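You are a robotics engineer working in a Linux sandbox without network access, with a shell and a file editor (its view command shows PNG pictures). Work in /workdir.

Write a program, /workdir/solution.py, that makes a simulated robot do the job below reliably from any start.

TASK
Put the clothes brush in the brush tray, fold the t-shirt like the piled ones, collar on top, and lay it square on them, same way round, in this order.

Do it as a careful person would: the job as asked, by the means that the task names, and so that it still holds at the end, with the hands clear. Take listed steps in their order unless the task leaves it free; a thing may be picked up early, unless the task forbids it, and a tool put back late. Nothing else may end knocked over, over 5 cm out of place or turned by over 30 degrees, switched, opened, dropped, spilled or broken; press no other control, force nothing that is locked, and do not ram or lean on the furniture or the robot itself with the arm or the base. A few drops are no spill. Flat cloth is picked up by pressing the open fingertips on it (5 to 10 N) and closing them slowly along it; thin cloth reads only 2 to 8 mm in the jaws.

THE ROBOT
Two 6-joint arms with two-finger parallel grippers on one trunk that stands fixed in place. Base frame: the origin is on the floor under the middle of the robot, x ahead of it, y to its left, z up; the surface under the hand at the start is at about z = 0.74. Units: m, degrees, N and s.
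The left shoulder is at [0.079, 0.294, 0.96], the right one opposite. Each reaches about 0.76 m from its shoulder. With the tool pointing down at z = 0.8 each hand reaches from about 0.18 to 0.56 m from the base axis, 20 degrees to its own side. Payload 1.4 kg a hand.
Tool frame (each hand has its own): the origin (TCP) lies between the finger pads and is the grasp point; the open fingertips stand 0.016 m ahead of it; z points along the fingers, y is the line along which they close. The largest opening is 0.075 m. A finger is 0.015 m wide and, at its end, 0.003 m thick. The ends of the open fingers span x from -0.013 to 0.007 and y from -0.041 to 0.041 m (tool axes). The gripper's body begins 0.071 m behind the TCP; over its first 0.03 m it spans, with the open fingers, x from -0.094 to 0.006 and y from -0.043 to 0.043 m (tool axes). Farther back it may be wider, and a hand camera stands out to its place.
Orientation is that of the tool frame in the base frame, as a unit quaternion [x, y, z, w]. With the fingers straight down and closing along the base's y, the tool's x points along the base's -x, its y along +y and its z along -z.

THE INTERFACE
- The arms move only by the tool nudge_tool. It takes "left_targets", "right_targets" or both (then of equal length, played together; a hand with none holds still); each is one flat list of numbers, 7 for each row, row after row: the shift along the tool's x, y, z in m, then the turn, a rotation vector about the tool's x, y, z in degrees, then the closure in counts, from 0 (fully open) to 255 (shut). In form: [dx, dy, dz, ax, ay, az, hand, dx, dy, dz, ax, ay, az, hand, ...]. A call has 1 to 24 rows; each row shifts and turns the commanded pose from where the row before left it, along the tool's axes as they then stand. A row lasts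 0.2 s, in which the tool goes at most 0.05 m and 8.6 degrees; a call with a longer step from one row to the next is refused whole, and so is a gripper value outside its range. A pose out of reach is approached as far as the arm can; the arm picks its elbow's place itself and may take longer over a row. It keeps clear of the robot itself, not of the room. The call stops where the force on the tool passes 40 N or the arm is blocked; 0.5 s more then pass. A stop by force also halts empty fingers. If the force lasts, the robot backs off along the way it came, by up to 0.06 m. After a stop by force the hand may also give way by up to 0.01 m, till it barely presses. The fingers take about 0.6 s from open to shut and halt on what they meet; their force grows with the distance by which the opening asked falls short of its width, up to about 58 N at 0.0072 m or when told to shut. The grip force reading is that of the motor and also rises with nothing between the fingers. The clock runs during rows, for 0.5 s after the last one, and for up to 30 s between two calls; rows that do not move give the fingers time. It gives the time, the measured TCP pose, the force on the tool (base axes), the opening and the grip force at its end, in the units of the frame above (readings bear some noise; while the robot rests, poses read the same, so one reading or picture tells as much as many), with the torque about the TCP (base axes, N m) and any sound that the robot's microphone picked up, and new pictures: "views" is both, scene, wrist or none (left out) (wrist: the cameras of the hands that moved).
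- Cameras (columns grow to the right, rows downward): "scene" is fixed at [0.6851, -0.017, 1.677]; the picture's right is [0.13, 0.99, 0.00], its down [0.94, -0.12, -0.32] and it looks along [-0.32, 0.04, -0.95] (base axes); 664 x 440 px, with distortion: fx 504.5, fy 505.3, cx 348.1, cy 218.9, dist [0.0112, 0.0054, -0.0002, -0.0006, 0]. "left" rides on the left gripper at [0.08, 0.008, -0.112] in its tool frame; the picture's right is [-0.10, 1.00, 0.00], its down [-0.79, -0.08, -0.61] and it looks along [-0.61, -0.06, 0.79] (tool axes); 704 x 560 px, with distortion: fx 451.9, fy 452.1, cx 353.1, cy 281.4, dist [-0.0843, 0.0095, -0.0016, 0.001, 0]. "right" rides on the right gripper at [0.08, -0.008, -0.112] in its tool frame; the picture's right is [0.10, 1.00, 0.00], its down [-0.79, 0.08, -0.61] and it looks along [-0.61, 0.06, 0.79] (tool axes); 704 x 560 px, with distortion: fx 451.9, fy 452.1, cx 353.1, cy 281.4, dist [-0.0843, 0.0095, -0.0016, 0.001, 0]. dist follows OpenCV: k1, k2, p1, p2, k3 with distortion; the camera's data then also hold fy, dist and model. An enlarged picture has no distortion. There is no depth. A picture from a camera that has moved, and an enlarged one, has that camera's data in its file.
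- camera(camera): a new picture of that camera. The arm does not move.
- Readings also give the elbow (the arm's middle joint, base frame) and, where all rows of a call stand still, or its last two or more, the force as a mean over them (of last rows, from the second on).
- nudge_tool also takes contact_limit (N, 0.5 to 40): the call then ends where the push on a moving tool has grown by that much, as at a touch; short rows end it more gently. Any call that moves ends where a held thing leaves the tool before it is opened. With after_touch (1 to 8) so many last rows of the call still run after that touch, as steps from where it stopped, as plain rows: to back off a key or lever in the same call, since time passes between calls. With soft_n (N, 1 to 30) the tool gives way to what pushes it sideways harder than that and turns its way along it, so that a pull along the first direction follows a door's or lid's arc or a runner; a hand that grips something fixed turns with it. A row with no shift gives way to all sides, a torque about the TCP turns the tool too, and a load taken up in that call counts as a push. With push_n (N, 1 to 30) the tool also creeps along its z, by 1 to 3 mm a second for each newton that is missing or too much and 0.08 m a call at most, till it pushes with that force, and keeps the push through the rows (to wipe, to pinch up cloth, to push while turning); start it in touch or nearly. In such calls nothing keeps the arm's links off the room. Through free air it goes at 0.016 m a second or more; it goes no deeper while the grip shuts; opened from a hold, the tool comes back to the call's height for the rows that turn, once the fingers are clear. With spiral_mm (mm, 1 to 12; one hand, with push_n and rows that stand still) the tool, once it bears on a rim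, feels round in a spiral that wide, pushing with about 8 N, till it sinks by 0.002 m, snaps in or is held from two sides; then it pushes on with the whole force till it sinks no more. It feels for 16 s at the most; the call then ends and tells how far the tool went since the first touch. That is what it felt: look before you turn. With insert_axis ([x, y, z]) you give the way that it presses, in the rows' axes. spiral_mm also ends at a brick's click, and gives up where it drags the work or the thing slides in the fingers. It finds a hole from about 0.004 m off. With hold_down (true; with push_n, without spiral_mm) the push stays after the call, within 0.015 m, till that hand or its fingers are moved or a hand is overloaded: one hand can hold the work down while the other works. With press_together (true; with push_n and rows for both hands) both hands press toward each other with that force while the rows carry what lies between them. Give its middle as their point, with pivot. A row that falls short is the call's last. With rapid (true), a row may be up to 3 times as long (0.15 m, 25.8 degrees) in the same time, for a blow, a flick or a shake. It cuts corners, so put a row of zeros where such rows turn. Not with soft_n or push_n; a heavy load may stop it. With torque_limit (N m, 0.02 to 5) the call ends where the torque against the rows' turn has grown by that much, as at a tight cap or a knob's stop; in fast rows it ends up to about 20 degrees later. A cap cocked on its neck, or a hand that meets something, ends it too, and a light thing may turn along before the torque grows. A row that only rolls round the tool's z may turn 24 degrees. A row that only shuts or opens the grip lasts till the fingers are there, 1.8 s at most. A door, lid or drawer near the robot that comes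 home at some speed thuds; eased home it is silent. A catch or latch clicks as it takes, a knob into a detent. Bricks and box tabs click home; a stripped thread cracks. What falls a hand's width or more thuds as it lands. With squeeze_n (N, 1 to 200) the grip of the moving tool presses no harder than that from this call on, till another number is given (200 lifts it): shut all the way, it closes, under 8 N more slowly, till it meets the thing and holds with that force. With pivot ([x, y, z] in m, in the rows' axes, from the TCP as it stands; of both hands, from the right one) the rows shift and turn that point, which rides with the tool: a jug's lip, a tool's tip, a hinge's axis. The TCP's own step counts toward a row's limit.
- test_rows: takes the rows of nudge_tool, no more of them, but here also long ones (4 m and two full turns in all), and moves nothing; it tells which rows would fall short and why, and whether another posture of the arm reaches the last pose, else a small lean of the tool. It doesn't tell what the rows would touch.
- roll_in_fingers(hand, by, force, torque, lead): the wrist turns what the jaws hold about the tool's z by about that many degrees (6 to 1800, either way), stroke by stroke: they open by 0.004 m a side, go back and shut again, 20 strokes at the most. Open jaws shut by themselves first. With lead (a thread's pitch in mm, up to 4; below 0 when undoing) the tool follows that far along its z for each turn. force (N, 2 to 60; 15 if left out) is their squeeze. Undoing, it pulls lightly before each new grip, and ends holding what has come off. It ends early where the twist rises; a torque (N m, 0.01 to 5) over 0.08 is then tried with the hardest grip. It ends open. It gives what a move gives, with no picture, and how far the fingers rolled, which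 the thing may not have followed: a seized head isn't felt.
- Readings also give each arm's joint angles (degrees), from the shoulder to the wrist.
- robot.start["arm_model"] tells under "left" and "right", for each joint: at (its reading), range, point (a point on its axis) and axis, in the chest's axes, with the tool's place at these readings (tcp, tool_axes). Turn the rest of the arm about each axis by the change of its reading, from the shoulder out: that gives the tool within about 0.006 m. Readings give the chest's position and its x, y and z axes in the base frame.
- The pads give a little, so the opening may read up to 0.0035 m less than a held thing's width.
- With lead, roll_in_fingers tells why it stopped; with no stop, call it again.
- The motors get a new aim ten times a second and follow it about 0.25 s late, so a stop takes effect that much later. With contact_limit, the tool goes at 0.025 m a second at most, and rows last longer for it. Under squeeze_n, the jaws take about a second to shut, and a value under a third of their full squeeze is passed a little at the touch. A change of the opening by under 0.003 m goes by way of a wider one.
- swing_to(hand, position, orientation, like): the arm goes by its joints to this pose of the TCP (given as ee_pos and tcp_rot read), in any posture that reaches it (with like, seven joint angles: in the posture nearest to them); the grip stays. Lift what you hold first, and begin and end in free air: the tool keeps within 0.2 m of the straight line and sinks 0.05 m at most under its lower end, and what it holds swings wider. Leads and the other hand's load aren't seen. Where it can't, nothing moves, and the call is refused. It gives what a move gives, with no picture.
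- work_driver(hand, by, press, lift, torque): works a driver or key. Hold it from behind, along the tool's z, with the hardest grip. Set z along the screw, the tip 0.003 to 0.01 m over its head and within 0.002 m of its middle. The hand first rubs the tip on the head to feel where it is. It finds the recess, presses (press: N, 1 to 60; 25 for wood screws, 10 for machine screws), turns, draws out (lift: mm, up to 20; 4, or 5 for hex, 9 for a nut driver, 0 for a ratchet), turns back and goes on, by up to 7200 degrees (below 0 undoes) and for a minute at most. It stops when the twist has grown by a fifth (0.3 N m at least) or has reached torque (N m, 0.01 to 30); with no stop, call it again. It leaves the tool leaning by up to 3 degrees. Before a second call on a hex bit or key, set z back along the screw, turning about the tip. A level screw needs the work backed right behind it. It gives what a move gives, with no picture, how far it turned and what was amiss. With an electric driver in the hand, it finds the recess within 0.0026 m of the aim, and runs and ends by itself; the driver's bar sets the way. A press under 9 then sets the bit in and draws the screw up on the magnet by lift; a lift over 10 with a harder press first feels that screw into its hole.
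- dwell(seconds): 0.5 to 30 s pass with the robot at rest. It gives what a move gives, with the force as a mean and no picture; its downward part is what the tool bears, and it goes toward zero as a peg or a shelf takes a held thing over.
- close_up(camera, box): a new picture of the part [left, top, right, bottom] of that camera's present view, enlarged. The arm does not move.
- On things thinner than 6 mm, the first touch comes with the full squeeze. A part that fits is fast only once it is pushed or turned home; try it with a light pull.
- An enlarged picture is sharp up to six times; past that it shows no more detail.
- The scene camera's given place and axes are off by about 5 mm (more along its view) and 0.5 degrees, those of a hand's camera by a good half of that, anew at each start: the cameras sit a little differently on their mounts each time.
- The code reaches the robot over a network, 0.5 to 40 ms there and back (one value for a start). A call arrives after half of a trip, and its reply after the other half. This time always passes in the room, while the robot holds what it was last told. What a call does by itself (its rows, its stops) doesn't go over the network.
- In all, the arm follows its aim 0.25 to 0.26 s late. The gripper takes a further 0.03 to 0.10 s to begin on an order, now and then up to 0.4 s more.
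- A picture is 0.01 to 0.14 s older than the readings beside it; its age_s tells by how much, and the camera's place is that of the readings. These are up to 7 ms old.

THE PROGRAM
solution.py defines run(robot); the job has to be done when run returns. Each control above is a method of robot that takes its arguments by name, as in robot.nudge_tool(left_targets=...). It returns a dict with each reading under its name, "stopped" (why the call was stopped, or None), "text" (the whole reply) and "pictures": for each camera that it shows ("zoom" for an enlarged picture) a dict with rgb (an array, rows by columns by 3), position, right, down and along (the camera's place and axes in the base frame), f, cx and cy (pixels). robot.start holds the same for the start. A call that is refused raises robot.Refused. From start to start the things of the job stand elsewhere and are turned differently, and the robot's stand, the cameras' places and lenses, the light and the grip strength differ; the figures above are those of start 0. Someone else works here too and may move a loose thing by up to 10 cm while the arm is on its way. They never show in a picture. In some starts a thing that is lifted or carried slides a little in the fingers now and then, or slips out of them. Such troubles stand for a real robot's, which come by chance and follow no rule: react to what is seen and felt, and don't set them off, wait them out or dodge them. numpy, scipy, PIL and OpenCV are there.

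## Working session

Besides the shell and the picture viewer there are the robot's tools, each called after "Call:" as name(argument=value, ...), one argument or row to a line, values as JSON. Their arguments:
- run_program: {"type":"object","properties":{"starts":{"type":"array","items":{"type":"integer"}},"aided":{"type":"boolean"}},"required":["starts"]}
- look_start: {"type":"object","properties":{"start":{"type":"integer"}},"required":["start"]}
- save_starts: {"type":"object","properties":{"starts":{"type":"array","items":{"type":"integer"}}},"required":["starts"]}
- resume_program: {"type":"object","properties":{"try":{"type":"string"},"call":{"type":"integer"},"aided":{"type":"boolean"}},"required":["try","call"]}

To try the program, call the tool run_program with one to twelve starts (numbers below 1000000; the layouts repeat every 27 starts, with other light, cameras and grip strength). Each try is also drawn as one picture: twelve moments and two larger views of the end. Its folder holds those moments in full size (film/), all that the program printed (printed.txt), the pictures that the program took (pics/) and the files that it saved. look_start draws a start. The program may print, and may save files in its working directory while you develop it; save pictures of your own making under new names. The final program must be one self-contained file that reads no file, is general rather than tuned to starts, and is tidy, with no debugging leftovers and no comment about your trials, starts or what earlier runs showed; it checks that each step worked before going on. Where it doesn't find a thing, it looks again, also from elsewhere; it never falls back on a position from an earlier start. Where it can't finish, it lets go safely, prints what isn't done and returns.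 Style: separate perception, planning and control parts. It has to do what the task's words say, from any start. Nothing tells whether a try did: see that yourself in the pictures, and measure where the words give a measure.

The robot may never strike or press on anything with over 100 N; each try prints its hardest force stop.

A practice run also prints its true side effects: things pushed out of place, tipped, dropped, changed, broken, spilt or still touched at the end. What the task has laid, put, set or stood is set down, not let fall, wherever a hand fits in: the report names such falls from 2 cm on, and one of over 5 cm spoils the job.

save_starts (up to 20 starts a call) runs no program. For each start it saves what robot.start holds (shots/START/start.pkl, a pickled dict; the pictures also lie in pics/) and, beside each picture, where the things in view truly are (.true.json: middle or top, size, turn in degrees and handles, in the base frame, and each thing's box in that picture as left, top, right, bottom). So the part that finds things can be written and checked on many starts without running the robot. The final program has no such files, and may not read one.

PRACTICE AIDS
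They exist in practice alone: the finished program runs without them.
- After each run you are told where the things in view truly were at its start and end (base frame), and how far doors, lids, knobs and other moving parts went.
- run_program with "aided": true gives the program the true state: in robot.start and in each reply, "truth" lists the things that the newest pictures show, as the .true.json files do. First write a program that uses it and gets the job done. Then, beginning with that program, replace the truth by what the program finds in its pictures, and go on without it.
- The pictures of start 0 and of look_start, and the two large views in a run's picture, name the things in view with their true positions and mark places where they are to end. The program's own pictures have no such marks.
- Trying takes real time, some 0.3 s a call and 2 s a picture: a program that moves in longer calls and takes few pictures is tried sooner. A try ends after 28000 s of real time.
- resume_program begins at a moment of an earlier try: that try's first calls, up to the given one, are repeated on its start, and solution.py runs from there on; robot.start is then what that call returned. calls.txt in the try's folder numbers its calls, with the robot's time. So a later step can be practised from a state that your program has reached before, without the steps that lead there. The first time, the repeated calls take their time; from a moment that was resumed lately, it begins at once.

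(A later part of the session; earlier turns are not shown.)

Call:
run_program(
  starts=[4,7,13,16,18,22],
)

```text
start 4: the program ran to its end; ended at 48 s after 56 calls; force stops 0; side effects: none; picture: runs/024_start4/film.png
truly, at the start (base frame, m): clothes brush middle [0.52, 0.09, 0.761], turned -25.0 degrees; brush tray top [0.721, -0.203, 0.744], turned -82.0 degrees; purple t-shirt middle [0.519, 0.19, 0.742], its own corners (two of the hem, then the upper outer ends) [[0.259, 0.008, 0.742], [0.259, 0.372, 0.743], [0.646, 0.465, 0.743], [0.646, -0.085, 0.743]], the middle of its top edge [0.743, 0.19, 0.742], 100% lying open; folded purple t-shirt middle [0.378, -0.247, 0.792], turned -90.0 degrees; folded purple t-shirt middle [0.378, -0.246, 0.771], turned -88.0 degrees; folded purple t-shirt middle [0.382, -0.253, 0.75], turned -91.0 degrees
truly, at the end (base frame, m): clothes brush middle [0.52, 0.09, 0.761], turned -25.0 degrees; brush tray top [0.721, -0.203, 0.744], turned -82.0 degrees; purple t-shirt middle [0.519, 0.19, 0.742], its own corners (two of the hem, then the upper outer ends) [[0.259, 0.008, 0.742], [0.259, 0.372, 0.743], [0.646, 0.465, 0.743], [0.646, -0.085, 0.743]], the middle of its top edge [0.743, 0.19, 0.742], 100% lying open; folded purple t-shirt middle [0.378, -0.247, 0.792], turned -90.0 degrees; folded purple t-shirt middle [0.378, -0.246, 0.771], turned -88.0 degrees; folded purple t-shirt middle [0.382, -0.253, 0.75], turned -91.0 degrees
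2 0.9  ] e[3 1 0] a2 F[-6  1 -1] gap 0.0749
[26] nudge <move t=22.1 real=39 
       l [0.491 0.177 0.807] e[-9  6 -3] a2 F[ 6 -1 -1] gap 0.0749
[27] cam left <_newlook
[28] nudge <move<rise t=23.3 real=41 
       l [0.503 0.171 0.898] e[ 3  0 -2] a2 F[ 0  0 -1] gap 0.0749
[29] swing <fly t=24.7 real=43 
       l [0.351 0.06  0.9  ] e[ 1 -1  0] a4 F[-5  3  0] gap 0.0749
[30] nudge <move t=25.8 real=44 
       l [0.319 0.061 0.825] e[-1  0  5] a1 F[-1  1  1] gap 0.0749
[31] cam left <_newlook
[32] nudge <move<rise t=26.9 real=47 
       l [0.328 0.057 0.896] e[ 7 -3 -4] a1 F[ 1 -1 -2] gap 0.0749
[33] swing <fly<park t=28.6 real=50 
       l [0.24  0.536 0.95 ] e[ 0 -4  0] a2 F[3 3 1] gap 0.0749
[34] swing <fly t=30.5 real=52 
       r [0.372 0.043 0.921] e[2 2 1] a1 F[-4 -5 -1] gap 0.0749
[35] cam right <_newlook
[36] swing <fly t=31.6 real=55 
       r [ 0.453 -0.068  0.921] e[3 2 1] a4 F[-7 -4 -1] gap 0.0749
[37] cam right <_newlook
[38] swing <fly t=32.8 real=58 
       r [ 0.624 -0.173  0.92 ] e[-6 -4  0] a4 F[-8 -1 -2] gap 0.0749
[39] cam right <_newlook
[40] swing <fly t=34.0 real=62 
       r [0.338 0.067 0.897] e[-2 -4 -3] a2 F[3 4 0] gap 0.0749
[41] nudge <move t=35.2 real=63 
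       r [0.305 0.067 0.811] e[-5 -4  1] a1 F[-1 -1  2] gap 0.0749
[42] cam right <_newlook
[43] nudge <move<rise t=36.4 real=65 
       r [0.314 0.077 0.898] e[ 4  6 -2] a2 F[ 0  1 -1] gap 0.0749
[44] swing <fly t=37.6 real=66 
       r [ 0.526 -0.029  0.902] e[6 0 2] a2 F[-6 -3 -2] gap 0.0749
[45] nudge <move t=38.7 real=67 
       r [ 0.485 -0.032  0.811] e[-5 -3  1] a1 F[3 1 0] gap 0.0749
[46] cam right <_newlook
[47] nudge <move<rise t=40.0 real=71 
       r [ 0.494 -0.025  0.897] e[ 4  4 -3] a1 F[ 1  0 -2] gap 0.0749
[48] swing <fly t=41.3 real=72 
       r [ 0.575 -0.029  0.9  ] e[-6  0  0] a4 F[-7 -5  0] gap 0.0749
[49] nudge <move t=42.3 real=73 
       r [ 0.552 -0.028  0.832] e[2 1 2] a1 F[-3 -3  0] gap 0.0749
[50] cam right <_newlook
[51] nudge <move<rise t=43.3 real=76 
       r [ 0.548 -0.03   0.896] e[-2 -1 -4] a1 F[7 3 2] gap 0.0749
[52] swing <fly t=44.8 real=77 
       r [ 0.696 -0.215  0.897] e[-4 -6 -3] a4 F[2 0 1] gap 0.0749
[53] nudge <move t=45.7 real=79 
       r [ 0.675 -0.207  0.845] e[5 2 5] a2 F[-4  0  0] gap 0.0749
[54] cam right <_newlook
[55] nudge <move<rise t=46.8 real=82 
       r [ 0.675 -0.21   0.898] e[ 5 -1 -2] a1 F[ 3  1 -2] gap 0.0749
[56] swing <fly<park t=48.2 real=83 
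       r [ 0.242 -0.541  0.95 ] e[2 0 0] a3 F[ 2 -3  1] gap 0.0749

start 7: the program ran to its end; ended at 46 s after 56 calls; force stops 0; side effects: none; picture: runs/024_start7/film.png
truly, at the start (base frame, m): clothes brush middle [0.517, 0.097, 0.761], turned -12.0 degrees; brush tray top [0.658, -0.208, 0.744], turned -121.0 degrees; purple t-shirt middle [0.519, 0.19, 0.742], its own corners (two of the hem, then the upper outer ends) [[0.259, 0.008, 0.742], [0.259, 0.372, 0.743], [0.646, 0.465, 0.743], [0.646, -0.085, 0.743]], the middle of its top edge [0.743, 0.19, 0.742], 100% lying open; folded purple t-shirt middle [0.383, -0.24, 0.792], turned -88.0 degrees; folded purple t-shirt middle [0.384, -0.238, 0.771], turned -87.0 degrees; folded purple t-shirt middle [0.388, -0.245, 0.75], turned -90.0 degrees
truly, at the end (base frame, m): clothes brush middle [0.517, 0.097, 0.761], turned -12.0 degrees; brush tray top [0.658, -0.208, 0.744], turned -121.0 degrees; purple t-shirt middle [0.519, 0.19, 0.742], its own corners (two of the hem, then the upper outer ends) [[0.259, 0.008, 0.742], [0.259, 0.372, 0.743], [0.646, 0.465, 0.743], [0.646, -0.085, 0.743]], the middle of its top edge [0.743, 0.19, 0.742], 100% lying open; folded purple t-shirt middle [0.383, -0.24, 0.792], turned -88.0 degrees; folded purple t-shirt middle [0.384, -0.238, 0.771], turned -87.0 degrees; folded purple t-shirt middle [0.388, -0.245, 0.75], turned -90.0 degrees
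.521 0.182 0.901] e[5 1 1] a2 F[-7  2 -1] gap 0.0751
[26] nudge <move t=21.2 real=39 
       l [0.48  0.183 0.808] e[-6  3 -2] a2 F[4 0 0] gap 0.0751
[27] cam left <_newlook
[28] nudge <move<rise t=22.4 real=41 
       l [0.493 0.181 0.896] e[ 7  0 -4] a1 F[ 0  0 -2] gap 0.0751
[29] swing <fly t=23.7 real=42 
       l [0.339 0.07  0.901] e[ 3 -1  1] a4 F[-1  1  1] gap 0.0751
[30] nudge <move t=24.8 real=43 
       l [0.304 0.072 0.824] e[-3  2  4] a1 F[0 1 2] gap 0.0751
[31] cam left <_newlook
[32] nudge <move<rise t=25.8 real=46 
       l [0.31  0.068 0.896] e[ 3 -3 -4] a2 F[ 1  0 -1] gap 0.0751
[33] swing <fly<park t=27.4 real=48 
       l [0.24  0.536 0.95 ] e[ 0 -4  0] a1 F[3 2 1] gap 0.0751
[34] swing <fly t=29.3 real=50 
       r [0.358 0.052 0.921] e[2 2 1] a1 F[-5 -7 -2] gap 0.0749
[35] cam right <_newlook
[36] swing <fly t=30.4 real=52 
       r [ 0.44  -0.058  0.921] e[3 1 1] a4 F[-1 -1  0] gap 0.0749
[37] cam right <_newlook
[38] swing <fly t=31.5 real=55 
       r [ 0.61  -0.164  0.919] e[-7 -5 -1] a4 F[3 2 2] gap 0.0749
[39] cam right <_newlook
[40] swing <fly t=32.7 real=59 
       r [0.327 0.079 0.899] e[ 0 -2 -1] a2 F[4 4 1] gap 0.0749
[41] nudge <move t=33.8 real=60 
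       r [0.293 0.077 0.811] e[-4 -4  1] a2 F[ 1 -1  2] gap 0.0749
[42] cam right <_newlook
[43] nudge <move<rise t=35.0 real=63 
       r [0.298 0.086 0.899] e[ 1  5 -1] a2 F[ 0  0 -2] gap 0.0749
[44] swing <fly t=36.2 real=64 
       r [ 0.514 -0.019  0.902] e[7 0 2] a2 F[-7 -3 -2] gap 0.0749
[45] nudge <move t=37.3 real=65 
       r [ 0.469 -0.024  0.807] e[-8 -5 -3] a2 F[ 6  2 -2] gap 0.0749
[46] cam right <_newlook
[47] nudge <move<rise t=38.5 real=68 
       r [ 0.484 -0.018  0.897] e[ 7  1 -3] a2 F[ 2  1 -2] gap 0.0749
[48] swing <fly t=39.9 real=70 
       r [ 0.561 -0.019  0.899] e[-5  0 -1] a4 F[2 1 2] gap 0.0749
[49] nudge <move t=40.8 real=70 
       r [ 0.535 -0.02   0.831] e[-1 -1  1] a1 F[-5 -3 -1] gap 0.0749
[50] cam right <_newlook
[51] nudge <move<rise t=41.7 real=73 
       r [ 0.541 -0.016  0.896] e[ 4  4 -4] a1 F[1 1 0] gap 0.0749
[52] swing <fly t=43.2 real=74 
       r [ 0.683 -0.204  0.898] e[-4 -5 -2] a4 F[1 0 1] gap 0.0749
[53] nudge <move t=44.1 real=76 
       r [ 0.66  -0.199  0.845] e[4 0 5] a1 F[0 0 1] gap 0.0749
[54] cam right <_newlook
[55] nudge <move<rise t=45.1 real=79 
       r [ 0.66  -0.199  0.899] e[ 4  0 -1] a1 F[ 0  0 -1] gap 0.0749
[56] swing <fly<park t=46.5 real=81 
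       r [ 0.241 -0.54   0.951] e[1 0 1] a2 F[ 2 -3  0] gap 0.0749

start 13: the program crashed; ended at 14 s after 19 calls; force stops 0; side effects: none; picture: runs/024_start13/film.png
truly, at the start (base frame, m): clothes brush middle [0.47, 0.04, 0.761], turned -25.0 degrees; brush tray top [0.586, -0.294, 0.744], turned -65.0 degrees; purple t-shirt middle [0.469, 0.14, 0.742], its own corners (two of the hem, then the upper outer ends) [[0.209, -0.042, 0.742], [0.209, 0.322, 0.743], [0.596, 0.415, 0.743], [0.596, -0.135, 0.743]], the middle of its top edge [0.693, 0.14, 0.742], 100% lying open; folded purple t-shirt middle [0.327, -0.315, 0.792], turned -89.0 degrees; folded purple t-shirt middle [0.328, -0.314, 0.771], turned -88.0 degrees; folded purple t-shirt middle [0.331, -0.321, 0.75], turned -91.0 degrees; brush tray middle [0.586, -0.294, 0.752], turned -65.0 degrees
truly, at the end (base frame, m): clothes brush middle [0.47, 0.04, 0.761], turned -25.0 degrees; brush tray top [0.586, -0.294, 0.744], turned -65.0 degrees; purple t-shirt middle [0.469, 0.14, 0.742], its own corners (two of the hem, then the upper outer ends) [[0.209, -0.042, 0.742], [0.209, 0.322, 0.743], [0.596, 0.415, 0.743], [0.596, -0.135, 0.743]], the middle of its top edge [0.693, 0.14, 0.742], 100% lying open; brush tray middle [0.586, -0.294, 0.752], turned -65.0 degrees; folded purple t-shirt middle [0.327, -0.315, 0.792], turned -89.0 degrees; folded purple t-shirt middle [0.328, -0.314, 0.771], turned -88.0 degrees; folded purple t-shirt middle [0.331, -0.321, 0.75], turned -91.0 degrees
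[1] swing <fly<park<survey t=1.6 real=2 
       l [0.238 0.539 0.949] e[-2 -1 -1] a1 F[3 3 1] gap 0.0747
[2] swing <fly<park<survey t=3.2 real=4 
       r [ 0.238 -0.539  0.95 ] e[-2  1  0] a1 F[ 2 -3  0] gap 0.0749
[3] cam scene <_newlook<locate
     find ['PILE'] (0.380 -0.240 0.0) -> (0.309 -0.308 -1.4) [0.46]
[4] cam scene <_newlook<locate
     find ['TRAY'] (0.620 -0.220 90.0) -> (0.581 -0.298 115.2) [1.0]
[5] cam scene <_newlook<locate
     find ['BRUSH'] (0.480 0.100 0.0) -> (0.462 0.041 -25.0) [1.0]
[6] cam scene <_newlook<locate
     find ['SHIRT'] (0.250 0.200 0.0) -> (0.201 0.140 0.0) [0.97]
[7] swing <fly t=4.9 real=11 
       l [0.402 0.34  0.92 ] e[ 1 -1  0] a2 F[-5 -1 -1] gap 0.0747
[8] cam left <_newlook
[9] swing <fly t=6.1 real=14 
       l [0.444 0.058 0.921] e[ 3 -3  1] a2 F[-5  3 -1] gap 0.0747
[10] cam left <_newlook
[11] swing <fly t=7.6 real=17 
       l [0.296 0.274 0.92 ] e[-5  3  0] a3 F[ 2 -1  1] gap 0.0747
[12] cam left <_newlook
[13] swing <fly t=9.3 real=20 
       l [0.574 0.387 0.902] e[-2  0  2] a2 F[-7 -1 -2] gap 0.0747
[14] nudge <move t=10.4 real=22 
       l [0.538 0.387 0.799] e[-8  0 -1] a2 F[ 2 -1  0] gap 0.0747
[15] cam left <_newlook
[16] nudge <move<rise t=11.7 real=25 
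       l [0.551 0.388 0.897] e[ 5  0 -3] a1 F[-2 -1 -2] gap 0.0747
[17] swing <fly t=12.9 real=27 
       l [ 0.57  -0.105  0.898] e[-6  1 -2] a2 F[-7  4 -1] gap 0.0747
[18] nudge <move t=14.1 real=28 
       l [ 0.55  -0.109  0.805] e[ 5 -3  5] a1 F[-7  6  0] gap 0.0747
[19] cam left <_newlook
Traceback (most recent call last):
  File "solution.py", line 814, in run
    def run(robot): _run(_Spy(robot))
                    ~~~~^^^^^^^^^^^^^
  File "solution.py", line 744, in run
    p=s.at(u,v,z); R=h.arm.within_reach(p,tool(yaw,lean))
                     ~~~~~~~~~~~~~~~~~~^^^^^^^^^^^^^^^^^^
  File "solution.py", line 379, in within_reach
    raise Failed(f"the place {np.round(pos, 2)} is out of reach")
<run_path>.Failed: the place [0.24 0.26 0.81] is out of reach

start 16: the program crashed; ended at 14 s after 19 calls; force stops 0; side effects: none; picture: runs/024_start16/film.png
truly, at the start (base frame, m): clothes brush middle [0.47, 0.037, 0.761], turned -14.0 degrees; brush tray top [0.659, -0.282, 0.744], turned -106.0 degrees; purple t-shirt middle [0.469, 0.14, 0.742], its own corners (two of the hem, then the upper outer ends) [[0.209, -0.042, 0.742], [0.209, 0.322, 0.743], [0.596, 0.415, 0.743], [0.596, -0.135, 0.743]], the middle of its top edge [0.693, 0.14, 0.742], 100% lying open; folded purple t-shirt middle [0.331, -0.314, 0.792], turned -88.0 degrees; folded purple t-shirt middle [0.332, -0.312, 0.771], turned -87.0 degrees; folded purple t-shirt middle [0.336, -0.319, 0.75], turned -90.0 degrees; brush tray middle [0.659, -0.282, 0.752], turned -106.0 degrees
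truly, at the end (base frame, m): clothes brush middle [0.47, 0.037, 0.761], turned -14.0 degrees; brush tray top [0.659, -0.282, 0.744], turned -106.0 degrees; purple t-shirt middle [0.469, 0.14, 0.742], its own corners (two of the hem, then the upper outer ends) [[0.209, -0.042, 0.742], [0.209, 0.322, 0.743], [0.596, 0.415, 0.743], [0.596, -0.135, 0.743]], the middle of its top edge [0.693, 0.14, 0.742], 100% lying open; brush tray middle [0.659, -0.282, 0.752], turned -106.0 degrees; folded purple t-shirt middle [0.331, -0.314, 0.792], turned -88.0 degrees; folded purple t-shirt middle [0.332, -0.312, 0.771], turned -87.0 degrees; folded purple t-shirt middle [0.336, -0.319, 0.75], turned -90.0 degrees
[1] swing <fly<park<survey t=1.6 real=2 
       l [0.237 0.539 0.949] e[-3 -1 -1] a1 F[2 3 1] gap 0.0751
[2] swing <fly<park<survey t=3.2 real=4 
       r [ 0.238 -0.539  0.949] e[-2  1 -1] a1 F[ 2 -3  1] gap 0.075
[3] cam scene <_newlook<locate
     find ['PILE'] (0.380 -0.240 0.0) -> (0.320 -0.312 -0.8) [0.45]
[4] cam scene <_newlook<locate
     find ['TRAY'] (0.620 -0.220 90.0) -> (0.662 -0.294 74.0) [0.98]
[5] cam scene <_newlook<locate
     find ['BRUSH'] (0.480 0.100 0.0) -> (0.472 0.028 -15.0) [0.9]
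[6] cam scene <_newlook<locate
     find ['SHIRT'] (0.250 0.200 0.0) -> (0.209 0.131 0.0) [0.99]
[7] swing <fly t=4.8 real=10 
       l [0.41  0.33  0.921] e[ 1 -1  1] a2 F[-6  0 -1] gap 0.0751
[8] cam left <_newlook
[9] swing <fly t=6.0 real=13 
       l [0.452 0.048 0.921] e[ 3 -3  1] a2 F[-7  4 -2] gap 0.0751
[10] cam left <_newlook
[11] swing <fly t=7.5 real=17 
       l [0.304 0.264 0.92 ] e[-5  3  0] a3 F[3 0 2] gap 0.0751
[12] cam left <_newlook
[13] swing <fly t=9.0 real=20 
       l [0.585 0.379 0.901] e[1 0 1] a3 F[-7 -1 -1] gap 0.0751
[14] nudge <move t=10.1 real=22 
       l [0.548 0.376 0.801] e[-6 -2  1] a2 F[ 0 -1  1] gap 0.0751
[15] cam left <_newlook
[16] nudge <move<rise t=11.3 real=25 
       l [0.561 0.378 0.898] e[ 7  0 -2] a2 F[ 2  0 -2] gap 0.0751
[17] swing <fly t=12.5 real=27 
       l [ 0.578 -0.114  0.898] e[-6  2 -2] a2 F[-8  4  0] gap 0.0751
[18] nudge <move t=13.8 real=28 
       l [ 0.556 -0.118  0.804] e[ 2 -2  4] a1 F[-4  4  1] gap 0.0751
[19] cam left <_newlook
Traceback (most recent call last):
  File "solution.py", line 814, in run
    def run(robot): _run(_Spy(robot))
                    ~~~~^^^^^^^^^^^^^
  File "solution.py", line 744, in run
    p=s.at(u,v,z); R=h.arm.within_reach(p,tool(yaw,lean))
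                     ~~~~~~~~~~~~~~~~~~^^^^^^^^^^^^^^^^^^
  File "solution.py", line 379, in within_reach
    raise Failed(f"the place {np.round(pos, 2)} is out of reach")
<run_path>.Failed: the place [0.25 0.25 0.81] is out of reach

start 18: the program crashed; ended at 14 s after 19 calls; force stops 0; side effects: none; picture: runs/024_start18/film.png
truly, at the start (base frame, m): clothes brush middle [0.47, 0.14, 0.761], turned -25.0 degrees; brush tray top [0.621, -0.244, 0.744], turned -101.0 degrees; purple t-shirt middle [0.469, 0.24, 0.742], its own corners (two of the hem, then the upper outer ends) [[0.209, 0.058, 0.742], [0.209, 0.422, 0.743], [0.596, 0.515, 0.743], [0.596, -0.035, 0.743]], the middle of its top edge [0.693, 0.24, 0.742], 100% lying open; folded purple t-shirt middle [0.333, -0.228, 0.792], turned -91.0 degrees; folded purple t-shirt middle [0.331, -0.228, 0.771], turned -90.0 degrees; folded purple t-shirt middle [0.336, -0.235, 0.75], turned -92.0 degrees
truly, at the end (base frame, m): clothes brush middle [0.47, 0.14, 0.761], turned -25.0 degrees; brush tray top [0.621, -0.244, 0.744], turned -101.0 degrees; purple t-shirt middle [0.469, 0.24, 0.742], its own corners (two of the hem, then the upper outer ends) [[0.209, 0.058, 0.742], [0.209, 0.422, 0.743], [0.596, 0.515, 0.743], [0.596, -0.035, 0.743]], the middle of its top edge [0.693, 0.24, 0.742], 100% lying open; brush tray middle [0.621, -0.244, 0.752], turned -101.0 degrees; folded purple t-shirt middle [0.333, -0.228, 0.792], turned -91.0 degrees; folded purple t-shirt middle [0.331, -0.228, 0.771], turned -90.0 degrees; folded purple t-shirt middle [0.336, -0.235, 0.75], turned -92.0 degrees
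[1] swing <fly<park<survey t=1.6 real=2 
       l [0.237 0.538 0.951] e[-3 -2  1] a1 F[2 2 1] gap 0.075
[2] swing <fly<park<survey t=3.5 real=4 
       r [ 0.238 -0.538  0.95 ] e[-2  2  0] a2 F[ 2 -4  2] gap 0.0751
[3] cam scene <_newlook<locate
     find ['PILE'] (0.380 -0.240 0.0) -> (0.333 -0.224 2.6) [0.63]
[4] cam scene <_newlook<locate
     find ['TRAY'] (0.620 -0.220 90.0) -> (0.625 -0.238 79.7) [1.0]
[5] cam scene <_newlook<locate
     find ['BRUSH'] (0.480 0.100 0.0) -> (0.471 0.152 -25.0) [0.93]
[6] cam scene <_newlook<locate
     find ['SHIRT'] (0.250 0.200 0.0) -> (0.212 0.252 1.6) [0.7]
[7] swing <fly t=4.8 real=11 
       l [0.411 0.458 0.92 ] e[4 1 0] a1 F[-4 -3 -1] gap 0.075
[8] cam left <_newlook
[9] swing <fly t=6.0 real=14 
       l [0.452 0.18  0.921] e[-2  1  1] a1 F[-5  1 -1] gap 0.075
[10] cam left <_newlook
[11] swing <fly t=7.4 real=17 
       l [0.306 0.387 0.92 ] e[-2  2  0] a3 F[3 1 0] gap 0.075
[12] cam left <_newlook
[13] swing <fly t=8.9 real=20 
       l [0.576 0.507 0.901] e[-4 -1  1] a3 F[-8 -3 -1] gap 0.075
[14] nudge <move t=10.1 real=22 
       l [0.547 0.505 0.802] e[-3 -4  2] a1 F[-1  1  2] gap 0.075
[15] cam left <_newlook
[16] nudge <move<rise t=11.2 real=25 
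       l [0.556 0.509 0.897] e[ 6  1 -3] a1 F[ 0  0 -1] gap 0.075
[17] swing <fly t=12.5 real=26 
       l [0.59  0.015 0.9  ] e[-4  0  0] a1 F[-8  5 -1] gap 0.075
[18] nudge <move t=13.7 real=28 
       l [0.565 0.013 0.803] e[ 1 -2  3] a1 F[-8  5  0] gap 0.075
[19] cam left <_newlook
Traceback (most recent call last):
  File "solution.py", line 814, in run
    def run(robot): _run(_Spy(robot))
                    ~~~~^^^^^^^^^^^^^
  File "solution.py", line 744, in run
    p=s.at(u,v,z); R=h.arm.within_reach(p,tool(yaw,lean))
                     ~~~~~~~~~~~~~~~~~~^^^^^^^^^^^^^^^^^^
  File "solution.py", line 379, in within_reach
    raise Failed(f"the place {np.round(pos, 2)} is out of reach")
<run_path>.Failed: the place [0.25 0.37 0.81] is out of reach

start 22: the program crashed; ended at 17 s after 22 calls; force stops 0; side effects: none; picture: runs/024_start22/film.png
truly, at the start (base frame, m): clothes brush middle [0.464, 0.131, 0.761], turned -13.0 degrees; brush tray top [0.62, -0.167, 0.744], turned -99.0 degrees; purple t-shirt middle [0.469, 0.24, 0.742], its own corners (two of the hem, then the upper outer ends) [[0.209, 0.058, 0.742], [0.209, 0.422, 0.743], [0.596, 0.515, 0.743], [0.596, -0.035, 0.743]], the middle of its top edge [0.693, 0.24, 0.742], 100% lying open; folded purple t-shirt middle [0.334, -0.216, 0.792], turned -90.0 degrees; folded purple t-shirt middle [0.334, -0.214, 0.771], turned -89.0 degrees; folded purple t-shirt middle [0.337, -0.222, 0.75], turned -91.0 degrees; brush tray middle [0.62, -0.167, 0.752], turned -99.0 degrees
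truly, at the end (base frame, m): clothes brush middle [0.464, 0.131, 0.761], turned -13.0 degrees; brush tray top [0.62, -0.167, 0.744], turned -99.0 degrees; purple t-shirt middle [0.469, 0.24, 0.742], its own corners (two of the hem, then the upper outer ends) [[0.209, 0.058, 0.742], [0.209, 0.422, 0.743], [0.596, 0.515, 0.743], [0.596, -0.035, 0.743]], the middle of its top edge [0.693, 0.24, 0.742], 100% lying open; brush tray middle [0.62, -0.167, 0.752], turned -99.0 degrees; folded purple t-shirt middle [0.334, -0.216, 0.792], turned -90.0 degrees; folded purple t-shirt middle [0.334, -0.214, 0.771], turned -89.0 degrees; folded purple t-shirt middle [0.337, -0.222, 0.75], turned -91.0 degrees
.5 real=2 
       l [0.238 0.54  0.95 ] e[-2  0  0] a1 F[3 3 2] gap 0.0753
[2] swing <fly<park<survey t=3.4 real=4 
       r [ 0.238 -0.538  0.95 ] e[-2  2  0] a1 F[ 4 -2  1] gap 0.0749
[3] cam scene <_newlook<locate
     find ['PILE'] (0.380 -0.240 0.0) -> None None
[4] swing <fly<locate<survey t=4.9 real=8 
       r [ 0.279 -0.258  0.93 ] e[-3  0  0] a1 F[2 0 1] gap 0.0749
[5] cam right <_newlook<locate
     find ['PILE'] (0.380 -0.240 0.0) -> (0.303 -0.204 -0.4) [0.46]
[6] swing <fly<park<locate t=6.4 real=11 
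       r [ 0.241 -0.542  0.95 ] e[ 1 -2  0] a1 F[-3  4 -2] gap 0.0749
[7] cam scene <_newlook<locate
     find ['TRAY'] (0.620 -0.220 90.0) -> (0.612 -0.164 81.6) [0.99]
[8] cam scene <_newlook<locate
     find ['BRUSH'] (0.480 0.100 0.0) -> (0.456 0.137 -13.8) [0.96]
[9] cam scene <_newlook<locate
     find ['SHIRT'] (0.250 0.200 0.0) -> (0.199 0.246 0.0) [1.0]
[10] swing <fly t=7.9 real=16 
       l [0.401 0.445 0.921] e[ 3 -1  1] a2 F[-4 -2  0] gap 0.0753
[11] cam left <_newlook
[12] swing <fly t=9.2 real=19 
       l [0.437 0.166 0.921] e[-2  1  1] a1 F[-6  2 -1] gap 0.0753
[13] cam left <_newlook
[14] swing <fly t=10.6 real=22 
       l [0.297 0.378 0.92 ] e[-2  3  0] a3 F[3 0 1] gap 0.0753
[15] cam left <_newlook
[16] swing <fly t=12.2 real=25 
       l [0.57  0.491 0.903] e[-4 -2  3] a3 F[-1 -1  1] gap 0.0753
[17] nudge <move t=13.3 real=27 
       l [0.539 0.492 0.804] e[-4 -1  4] a1 F[ 0 -1  2] gap 0.0753
[18] cam left <_newlook
[19] nudge <move<rise t=14.5 real=29 
       l [0.552 0.494 0.898] e[ 9  2 -2] a2 F[ 0  0 -1] gap 0.0753
[20] swing <fly t=15.9 real=31 
       l [ 0.569 -0.001  0.9  ] e[-4  0  0] a1 F[-8  4 -1] gap 0.0753
[21] nudge <move t=17.2 real=32 
       l [ 0.548 -0.003  0.804] e[ 4 -2  4] a1 F[0 1 2] gap 0.0753
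[22] cam left <_newlook
Traceback (most recent call last):
  File "solution.py", line 814, in run
    def run(robot): _run(_Spy(robot))
                    ~~~~^^^^^^^^^^^^^
  File "solution.py", line 744, in run
    p=s.at(u,v,z); R=h.arm.within_reach(p,tool(yaw,lean))
                     ~~~~~~~~~~~~~~~~~~^^^^^^^^^^^^^^^^^^
  File "solution.py", line 379, in within_reach
    raise Failed(f"the place {np.round(pos, 2)} is out of reach")
<run_path>.Failed: the place [0.24 0.37 0.81] is out of reach
```

```bash
cd /workdir; wc -l src/*.py dev/*.py; cat src/0_head.py src/1_see.py
```

```text
  118 src/0_head.py
  188 src/1_see.py
  130 src/2_plan.py
  160 src/3_ctl.py
  139 src/4_job.py
   66 dev/dbg.py
   51 dev/kin.py
  157 dev/lib.py
   13 dev/mont.py
   24 dev/off.py
   13 dev/r1.py
    5 dev/t.py
   12 dev/truth.py
   35 dev/view.py
   12 dev/vm.py
 1123 total
"""Put the clothes brush in its tray, fold the t-shirt and lay it on the pile.

The shirt lies face down with its collar away from the robot. Its sides are
folded in by the cuffs and its hem is folded up to the collar. The packet is
then spun half round on the table and turned over onto the pile, so that it
ends face up with the collar at the far side, like the piled ones.

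Lengths are in metres and angles in degrees, in the robot's base frame.
"""
import functools
import itertools
from collections import namedtuple

import cv2
import numpy as np
from scipy.optimize import least_squares
from scipy.spatial.transform import Rotation

TABLE = 0.74
BRUSH_SIZE = (0.12, 0.042)
BRUSH_TOP = 0.779
TRAY_SIZE = (0.19, 0.10)
TRAY_TOP = 0.765
PILE_SIZE = (0.244, 0.215)
PILE_TOP = 0.802
# Left half of the flat shirt, from the middle of the hem round to the neck:
# (distance towards the collar, distance to the left).
SHIRT_HALF = [(0.0, 0.0), (0.0, 0.182), (0.295, 0.183), (0.28, 0.222), (0.385, 0.28),
              (0.458, 0.158), (0.488, 0.07), (0.503, 0.057), (0.486, 0.0)]
SHIRT_LENGTH = 0.486

CARRY = 0.825   # height of the TCP at which the brush just clears the tray
FULL_GAP = 0.075
TIP = 0.016     # the fingertips stand this far ahead of the TCP


class Failed(Exception):
    """A step could not be done."""


# ---------------------------------------------------------------- geometry

def vec(*values):
    return np.array(values, float)


UP = vec(0, 0, 1)
FLAT = vec(1, 1, 0)


def unit(v):
    return v / np.linalg.norm(v)


def towards(heading):
    return vec(np.cos(np.radians(heading)), np.sin(np.radians(heading)), 0)


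def heading_of(v):
    return np.degrees(np.arctan2(v[1], v[0]))


def wrapped(angle, period=360):
    return (angle + period / 2) % period - period / 2


def at_height(point, z):
    return vec(point[0], point[1], z)


def turn_about(axis, angle):
    return Rotation.from_rotvec(unit(axis) * angle, degrees=True).as_matrix()


def rigid(turn, pivot, shift=0.0):
    """The 4x4 motion that turns by a rotation vector about `pivot` and then shifts."""
    motion = np.eye(4)
    motion[:3, :3] = Rotation.from_rotvec(turn, degrees=True).as_matrix()
    motion[:3, 3] = pivot - motion[:3, :3] @ pivot + shift
    return motion


def moved(motion, points):
    return points @ motion[:3, :3].T + motion[:3, 3]


def turn_between(first, second):
    """Rotation vector from one orientation to another, in the first one's axes."""
    return Rotation.from_matrix(first.T @ second).as_rotvec(degrees=True)


def tool(yaw, lean=0.0, side=0.0):
    """Fingers down and closing across `yaw`; `lean` points them along it, `side` to its left."""
    turn = Rotation.from_euler("ZYX", [yaw, -lean, side], degrees=True)
    return turn.as_matrix() @ np.diag([-1.0, 1.0, -1.0])


class Place(namedtuple("Place", "x y heading")):
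    """Where a thing lies on the table."""

    def at(self, ahead=0.0, left=0.0, z=TABLE):
        return vec(self.x, self.y, z) + ahead * self.ahead + left * self.left

    def shifted(self, shift):
        return Place(self.x + shift[0], self.y + shift[1], self.heading)

    def distance(self, other):
        return np.hypot(self.x - other.x, self.y - other.y)

    @property
    def ahead(self):
        return towards(self.heading)

    @property
    def left(self):
        return towards(self.heading + 90)


# -------------------------------------------------------------- perception

class View:
    """One picture, as maps of how much each pixel looks like cloth, wood or the tray."""

    def __init__(self, picture, correction, obstacles):
        self.picture = picture
        self.correct(correction)
        rgb = cv2.GaussianBlur(picture["rgb"].astype(np.float32), (0, 0), 0.8)
        red, green, blue = cv2.split(rgb)
        level = (red + green + blue) / 3 + 10
        purple = ((red + blue) / 2 - green) / level
        cloth = np.clip((purple - 0.05) / 0.18, 0, 1)
        wood = np.clip((red - blue) / level / 0.25, 0, 1)
        glare = np.clip((np.minimum(red, green) - 240) / 10, 0, 1)
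        hidden = np.zeros(level.shape, np.uint8)
        for corners in obstacles:
            column, row, ahead = self.project(corners)
            if ahead.sum() > 2:
                hull = cv2.convexHull(np.int32([column[ahead], row[ahead]]).T)
                cv2.fillConvexPoly(hidden, hull, 1)
        maps = dict(cloth=cloth, wood=np.maximum(wood, glare), print=wood,
                    light=np.where(cloth > 0.6, np.nan, 4 * np.log(level)))
        self.maps = {name: np.where(hidden, np.nan, image) for name, image in maps.items()}

    def correct(self, motion):
        """Take the camera to be this motion away from its given place."""
        axes = np.array([self.picture[name] for name in ("right", "down", "along")])
        self.eye = moved(motion, np.array(self.picture["position"]))
        self.axes = axes @ motion[:3, :3].T

    def project(self, points):
        """Column and row of each point, and whether it lies in front of the camera."""
        camera = self.picture
        local = np.float32(points - self.eye) @ np.float32(self.axes.T)
        depth = np.maximum(local[..., 2], 1e-3)
        x, y = local[..., 0] / depth, local[..., 1] / depth
        ahead = x * x + y * y < 4
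        r2 = np.minimum(x * x + y * y, 4)
        k1, k2, p1, p2, k3 = np.float32(camera.get("dist", np.zeros(5)))
        gain = 1 + r2 * (k1 + r2 * (k2 + r2 * k3))
        x, y = (x * gain + 2 * p1 * x * y + p2 * (r2 + 2 * x * x),
                y * gain + 2 * p2 * x * y + p1 * (r2 + 2 * y * y))
        return (x * camera["f"] + camera["cx"],
                y * camera.get("fy", camera["f"]) + camera["cy"], ahead)

    def sample(self, look, points):
        """The map `look` at these points; NaN where they cannot be seen."""
        image = self.maps[look]
        column, row, ahead = self.project(points)
        seen = (ahead & (column >= 0) & (row >= 0)
                & (column < image.shape[1] - 1) & (row < image.shape[0] - 1))
        values = image[np.int32(np.where(seen, row + 0.5, 0)),
                       np.int32(np.where(seen, column + 0.5, 0))]
        return np.where(seen, values, np.nan)


def mean_seen(values, axis, share=0.0):
    """Mean of the values seen, scaled down where less than `share` of them are."""
    count = np.isfinite(values).sum(axis)
    return np.nansum(values, axis) / np.maximum(count, max(share * values.shape[axis], 1))


def find_edges(view, points, inward, span):
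    """How far along `inward` the cloth begins, from each of the points; NaN where unseen."""
    pitch, width = 0.001, 6
    steps = np.arange(-span - width * pitch, span + width * pitch, pitch)
    cloth = view.sample("cloth", points[:, None] + steps[:, None] * inward[..., None, :])
    means = np.lib.stride_tricks.sliding_window_view(cloth, width, axis=1).mean(-1)
    rise = np.nan_to_num(means[:, width:] - means[:, :-width])
    offsets = steps[rise.argmax(1) + width] - pitch / 2
    return np.where(rise.max(1) > 0.4, offsets, np.nan)


class Shape:
    """An upright thing, known by its outline (clockwise from above), height and look."""

    def __init__(self, corners, heights, look, spacing, contrast, depths=(1,)):
        self.depths = depths
        self.bottom, self.top = heights
        self.look, self.contrast = look, contrast
        points, normals = [], []
        for start, end in itertools.pairwise(np.array(corners)):
            count = max(1, round(np.linalg.norm(end - start) / spacing))
            along = unit(end - start)
            points += [start + (end - start) * (k + 0.5) / count for k in range(count)]
            normals += [(-along[1], along[0])] * count
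        self.points = np.array(points) @ [1, 1j]
        self.normals = np.array(normals) @ [1, 1j]

    @classmethod
    def box(cls, size, *rest):
        signs = np.array([(-1, -1), (-1, 1), (1, 1), (1, -1), (-1, -1)])
        return cls(signs * size / 2, *rest)

    def outline(self, place):
        """Points of the outline at `place`, and the inward direction at each."""
        points = np.array([place.at(p.real, p.imag, self.top) for p in self.points])
        return points, np.array([-n.real * place.ahead - n.imag * place.left for n in self.normals])

    def score(self, view, places, margin):
        """For each place, how much more the look shows just inside the silhouette than outside."""
        turn = np.exp(1j * np.radians(places[:, 2:]))
        points = places[:, :1] + 1j * places[:, 1:2] + turn * self.points
        normals = turn * self.normals
        eye = complex(*view.eye[:2])
        z = np.where(((eye - points) * normals.conj()).real > 0, self.bottom, self.top)

        def sample(offset):
            spots = points + offset * normals
            return view.sample(self.look, np.stack([spots.real, spots.imag, z], -1))

        inside = np.fmax.reduce([sample(-share * margin) for share in self.depths])
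        return mean_seen(np.clip(inside - sample(margin), -1, 1), 1, share=0.7)

    def find(self, views, near, span, swing):
        """The best fit within `span` and `swing` of the place `near`; None if it is poor."""
        best, step, turn = np.array(near, float), 0.012, min(swing, 10.0)
        shifts = np.arange(-span, span + 1e-6, step)
        turns = np.arange(-swing, swing + 1e-6, turn)
        for margin in (0.012, 0.007, 0.004, 0.003):
            places = best + np.stack(np.meshgrid(shifts, shifts, turns), -1).reshape(-1, 3)
            scores = np.concatenate([sum(self.score(view, part, margin) for view in views)
                                     for part in np.array_split(places, len(places) // 2000 + 1)])
            best = places[scores.argmax()]
            step, turn = step / 2.5, turn / 2.5
            shifts, turns = np.arange(-3, 4) * step, np.arange(-3, 4) * turn
        quality = max(self.score(view, best[None], 0.007)[0] for view in views)
        return Place(*best) if quality > self.contrast else None


SHIRT_OUTLINE = SHIRT_HALF + [(ahead, -left) for ahead, left in SHIRT_HALF[-2::-1]]
LYING = (TABLE, TABLE + 0.003)
SHIRT = Shape(SHIRT_OUTLINE, LYING, "cloth", 0.025, 0.5)
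SHIRT_LEFT = Shape([(0.0, -0.08)] + SHIRT_HALF[1:], LYING, "cloth", 0.02, 0.4)
BRUSH = Shape.box(vec(*BRUSH_SIZE), (BRUSH_TOP - 0.018, BRUSH_TOP), "wood", 0.012, 0.35)
TRAY = Shape.box(vec(*TRAY_SIZE), (TABLE + 0.01, TRAY_TOP), "light", 0.018, 0.72, (0.2, 0.6, 1, 2))
PILE = Shape.box(vec(*PILE_SIZE), (TABLE, PILE_TOP), "cloth", 0.02, 0.45)


Shot = namedtuple("Shot", "view correction")    # correction: camera errors -> its motion


def calibrate(shots, shirt, spreads):
    """The errors that make the flat shirt's outline agree best with all the shots.

    `spreads` tells how large each error is expected to be. None if no good fit is found.
    """
    spreads = np.concatenate([spreads, [0.02, 0.02, 2.0]])
    outline = Shape(SHIRT_OUTLINE, (TABLE, TABLE + 0.002), "cloth", 0.012, 0)
    points, inward = outline.outline(shirt)

    def shirt_motion(errors):
        return rigid(errors[-1] * UP, points.mean(0), vec(*errors[-3:-1], 0))

    def misses(scaled, sightings):
        errors = scaled * spreads
        back = np.linalg.inv(shirt_motion(errors))
        result = []
        for shot, seen, found, weights in sightings:
            motion = back @ shot.correction(errors)
            eye = moved(motion, np.array(shot.view.picture["position"]))
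            rays = moved(motion, found) - eye
            hits = eye + rays * (outline.top - eye[2]) / rays[:, 2:]
            result.append(((hits - points[seen]) * inward[seen]).sum(1) * weights)
        return np.concatenate(result)

    def costs(scaled, sightings):
        miss = misses(scaled, sightings)
        return np.concatenate([0.3 * np.sign(miss) * np.sqrt(np.log1p(miss ** 2)), scaled])

    scaled = np.zeros(len(spreads))
    for span in (0.05, 0.025, 0.012, 0.008):
        errors, sightings = scaled * spreads, []
        expected = moved(shirt_motion(errors), points)
        for shot in shots:
            motion = shot.correction(errors)
            shot.view.correct(motion)
            offsets = find_edges(shot.view, expected, inward, span)
            seen = np.isfinite(offsets)
            found = (expected + offsets[:, None] * inward)[seen]
            slant = np.linalg.norm(found - shot.view.eye, axis=1) / (shot.view.eye[2] - TABLE)
            sightings.append((shot, seen, moved(np.linalg.inv(motion), found),
                              1 / (0.15 * span * slant)))
        scaled = least_squares(costs, scaled, args=(sightings,), max_nfev=15).x
    return (scaled * spreads)[:-3] if np.median(abs(misses(scaled, sightings))) < 1.5 else None
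```

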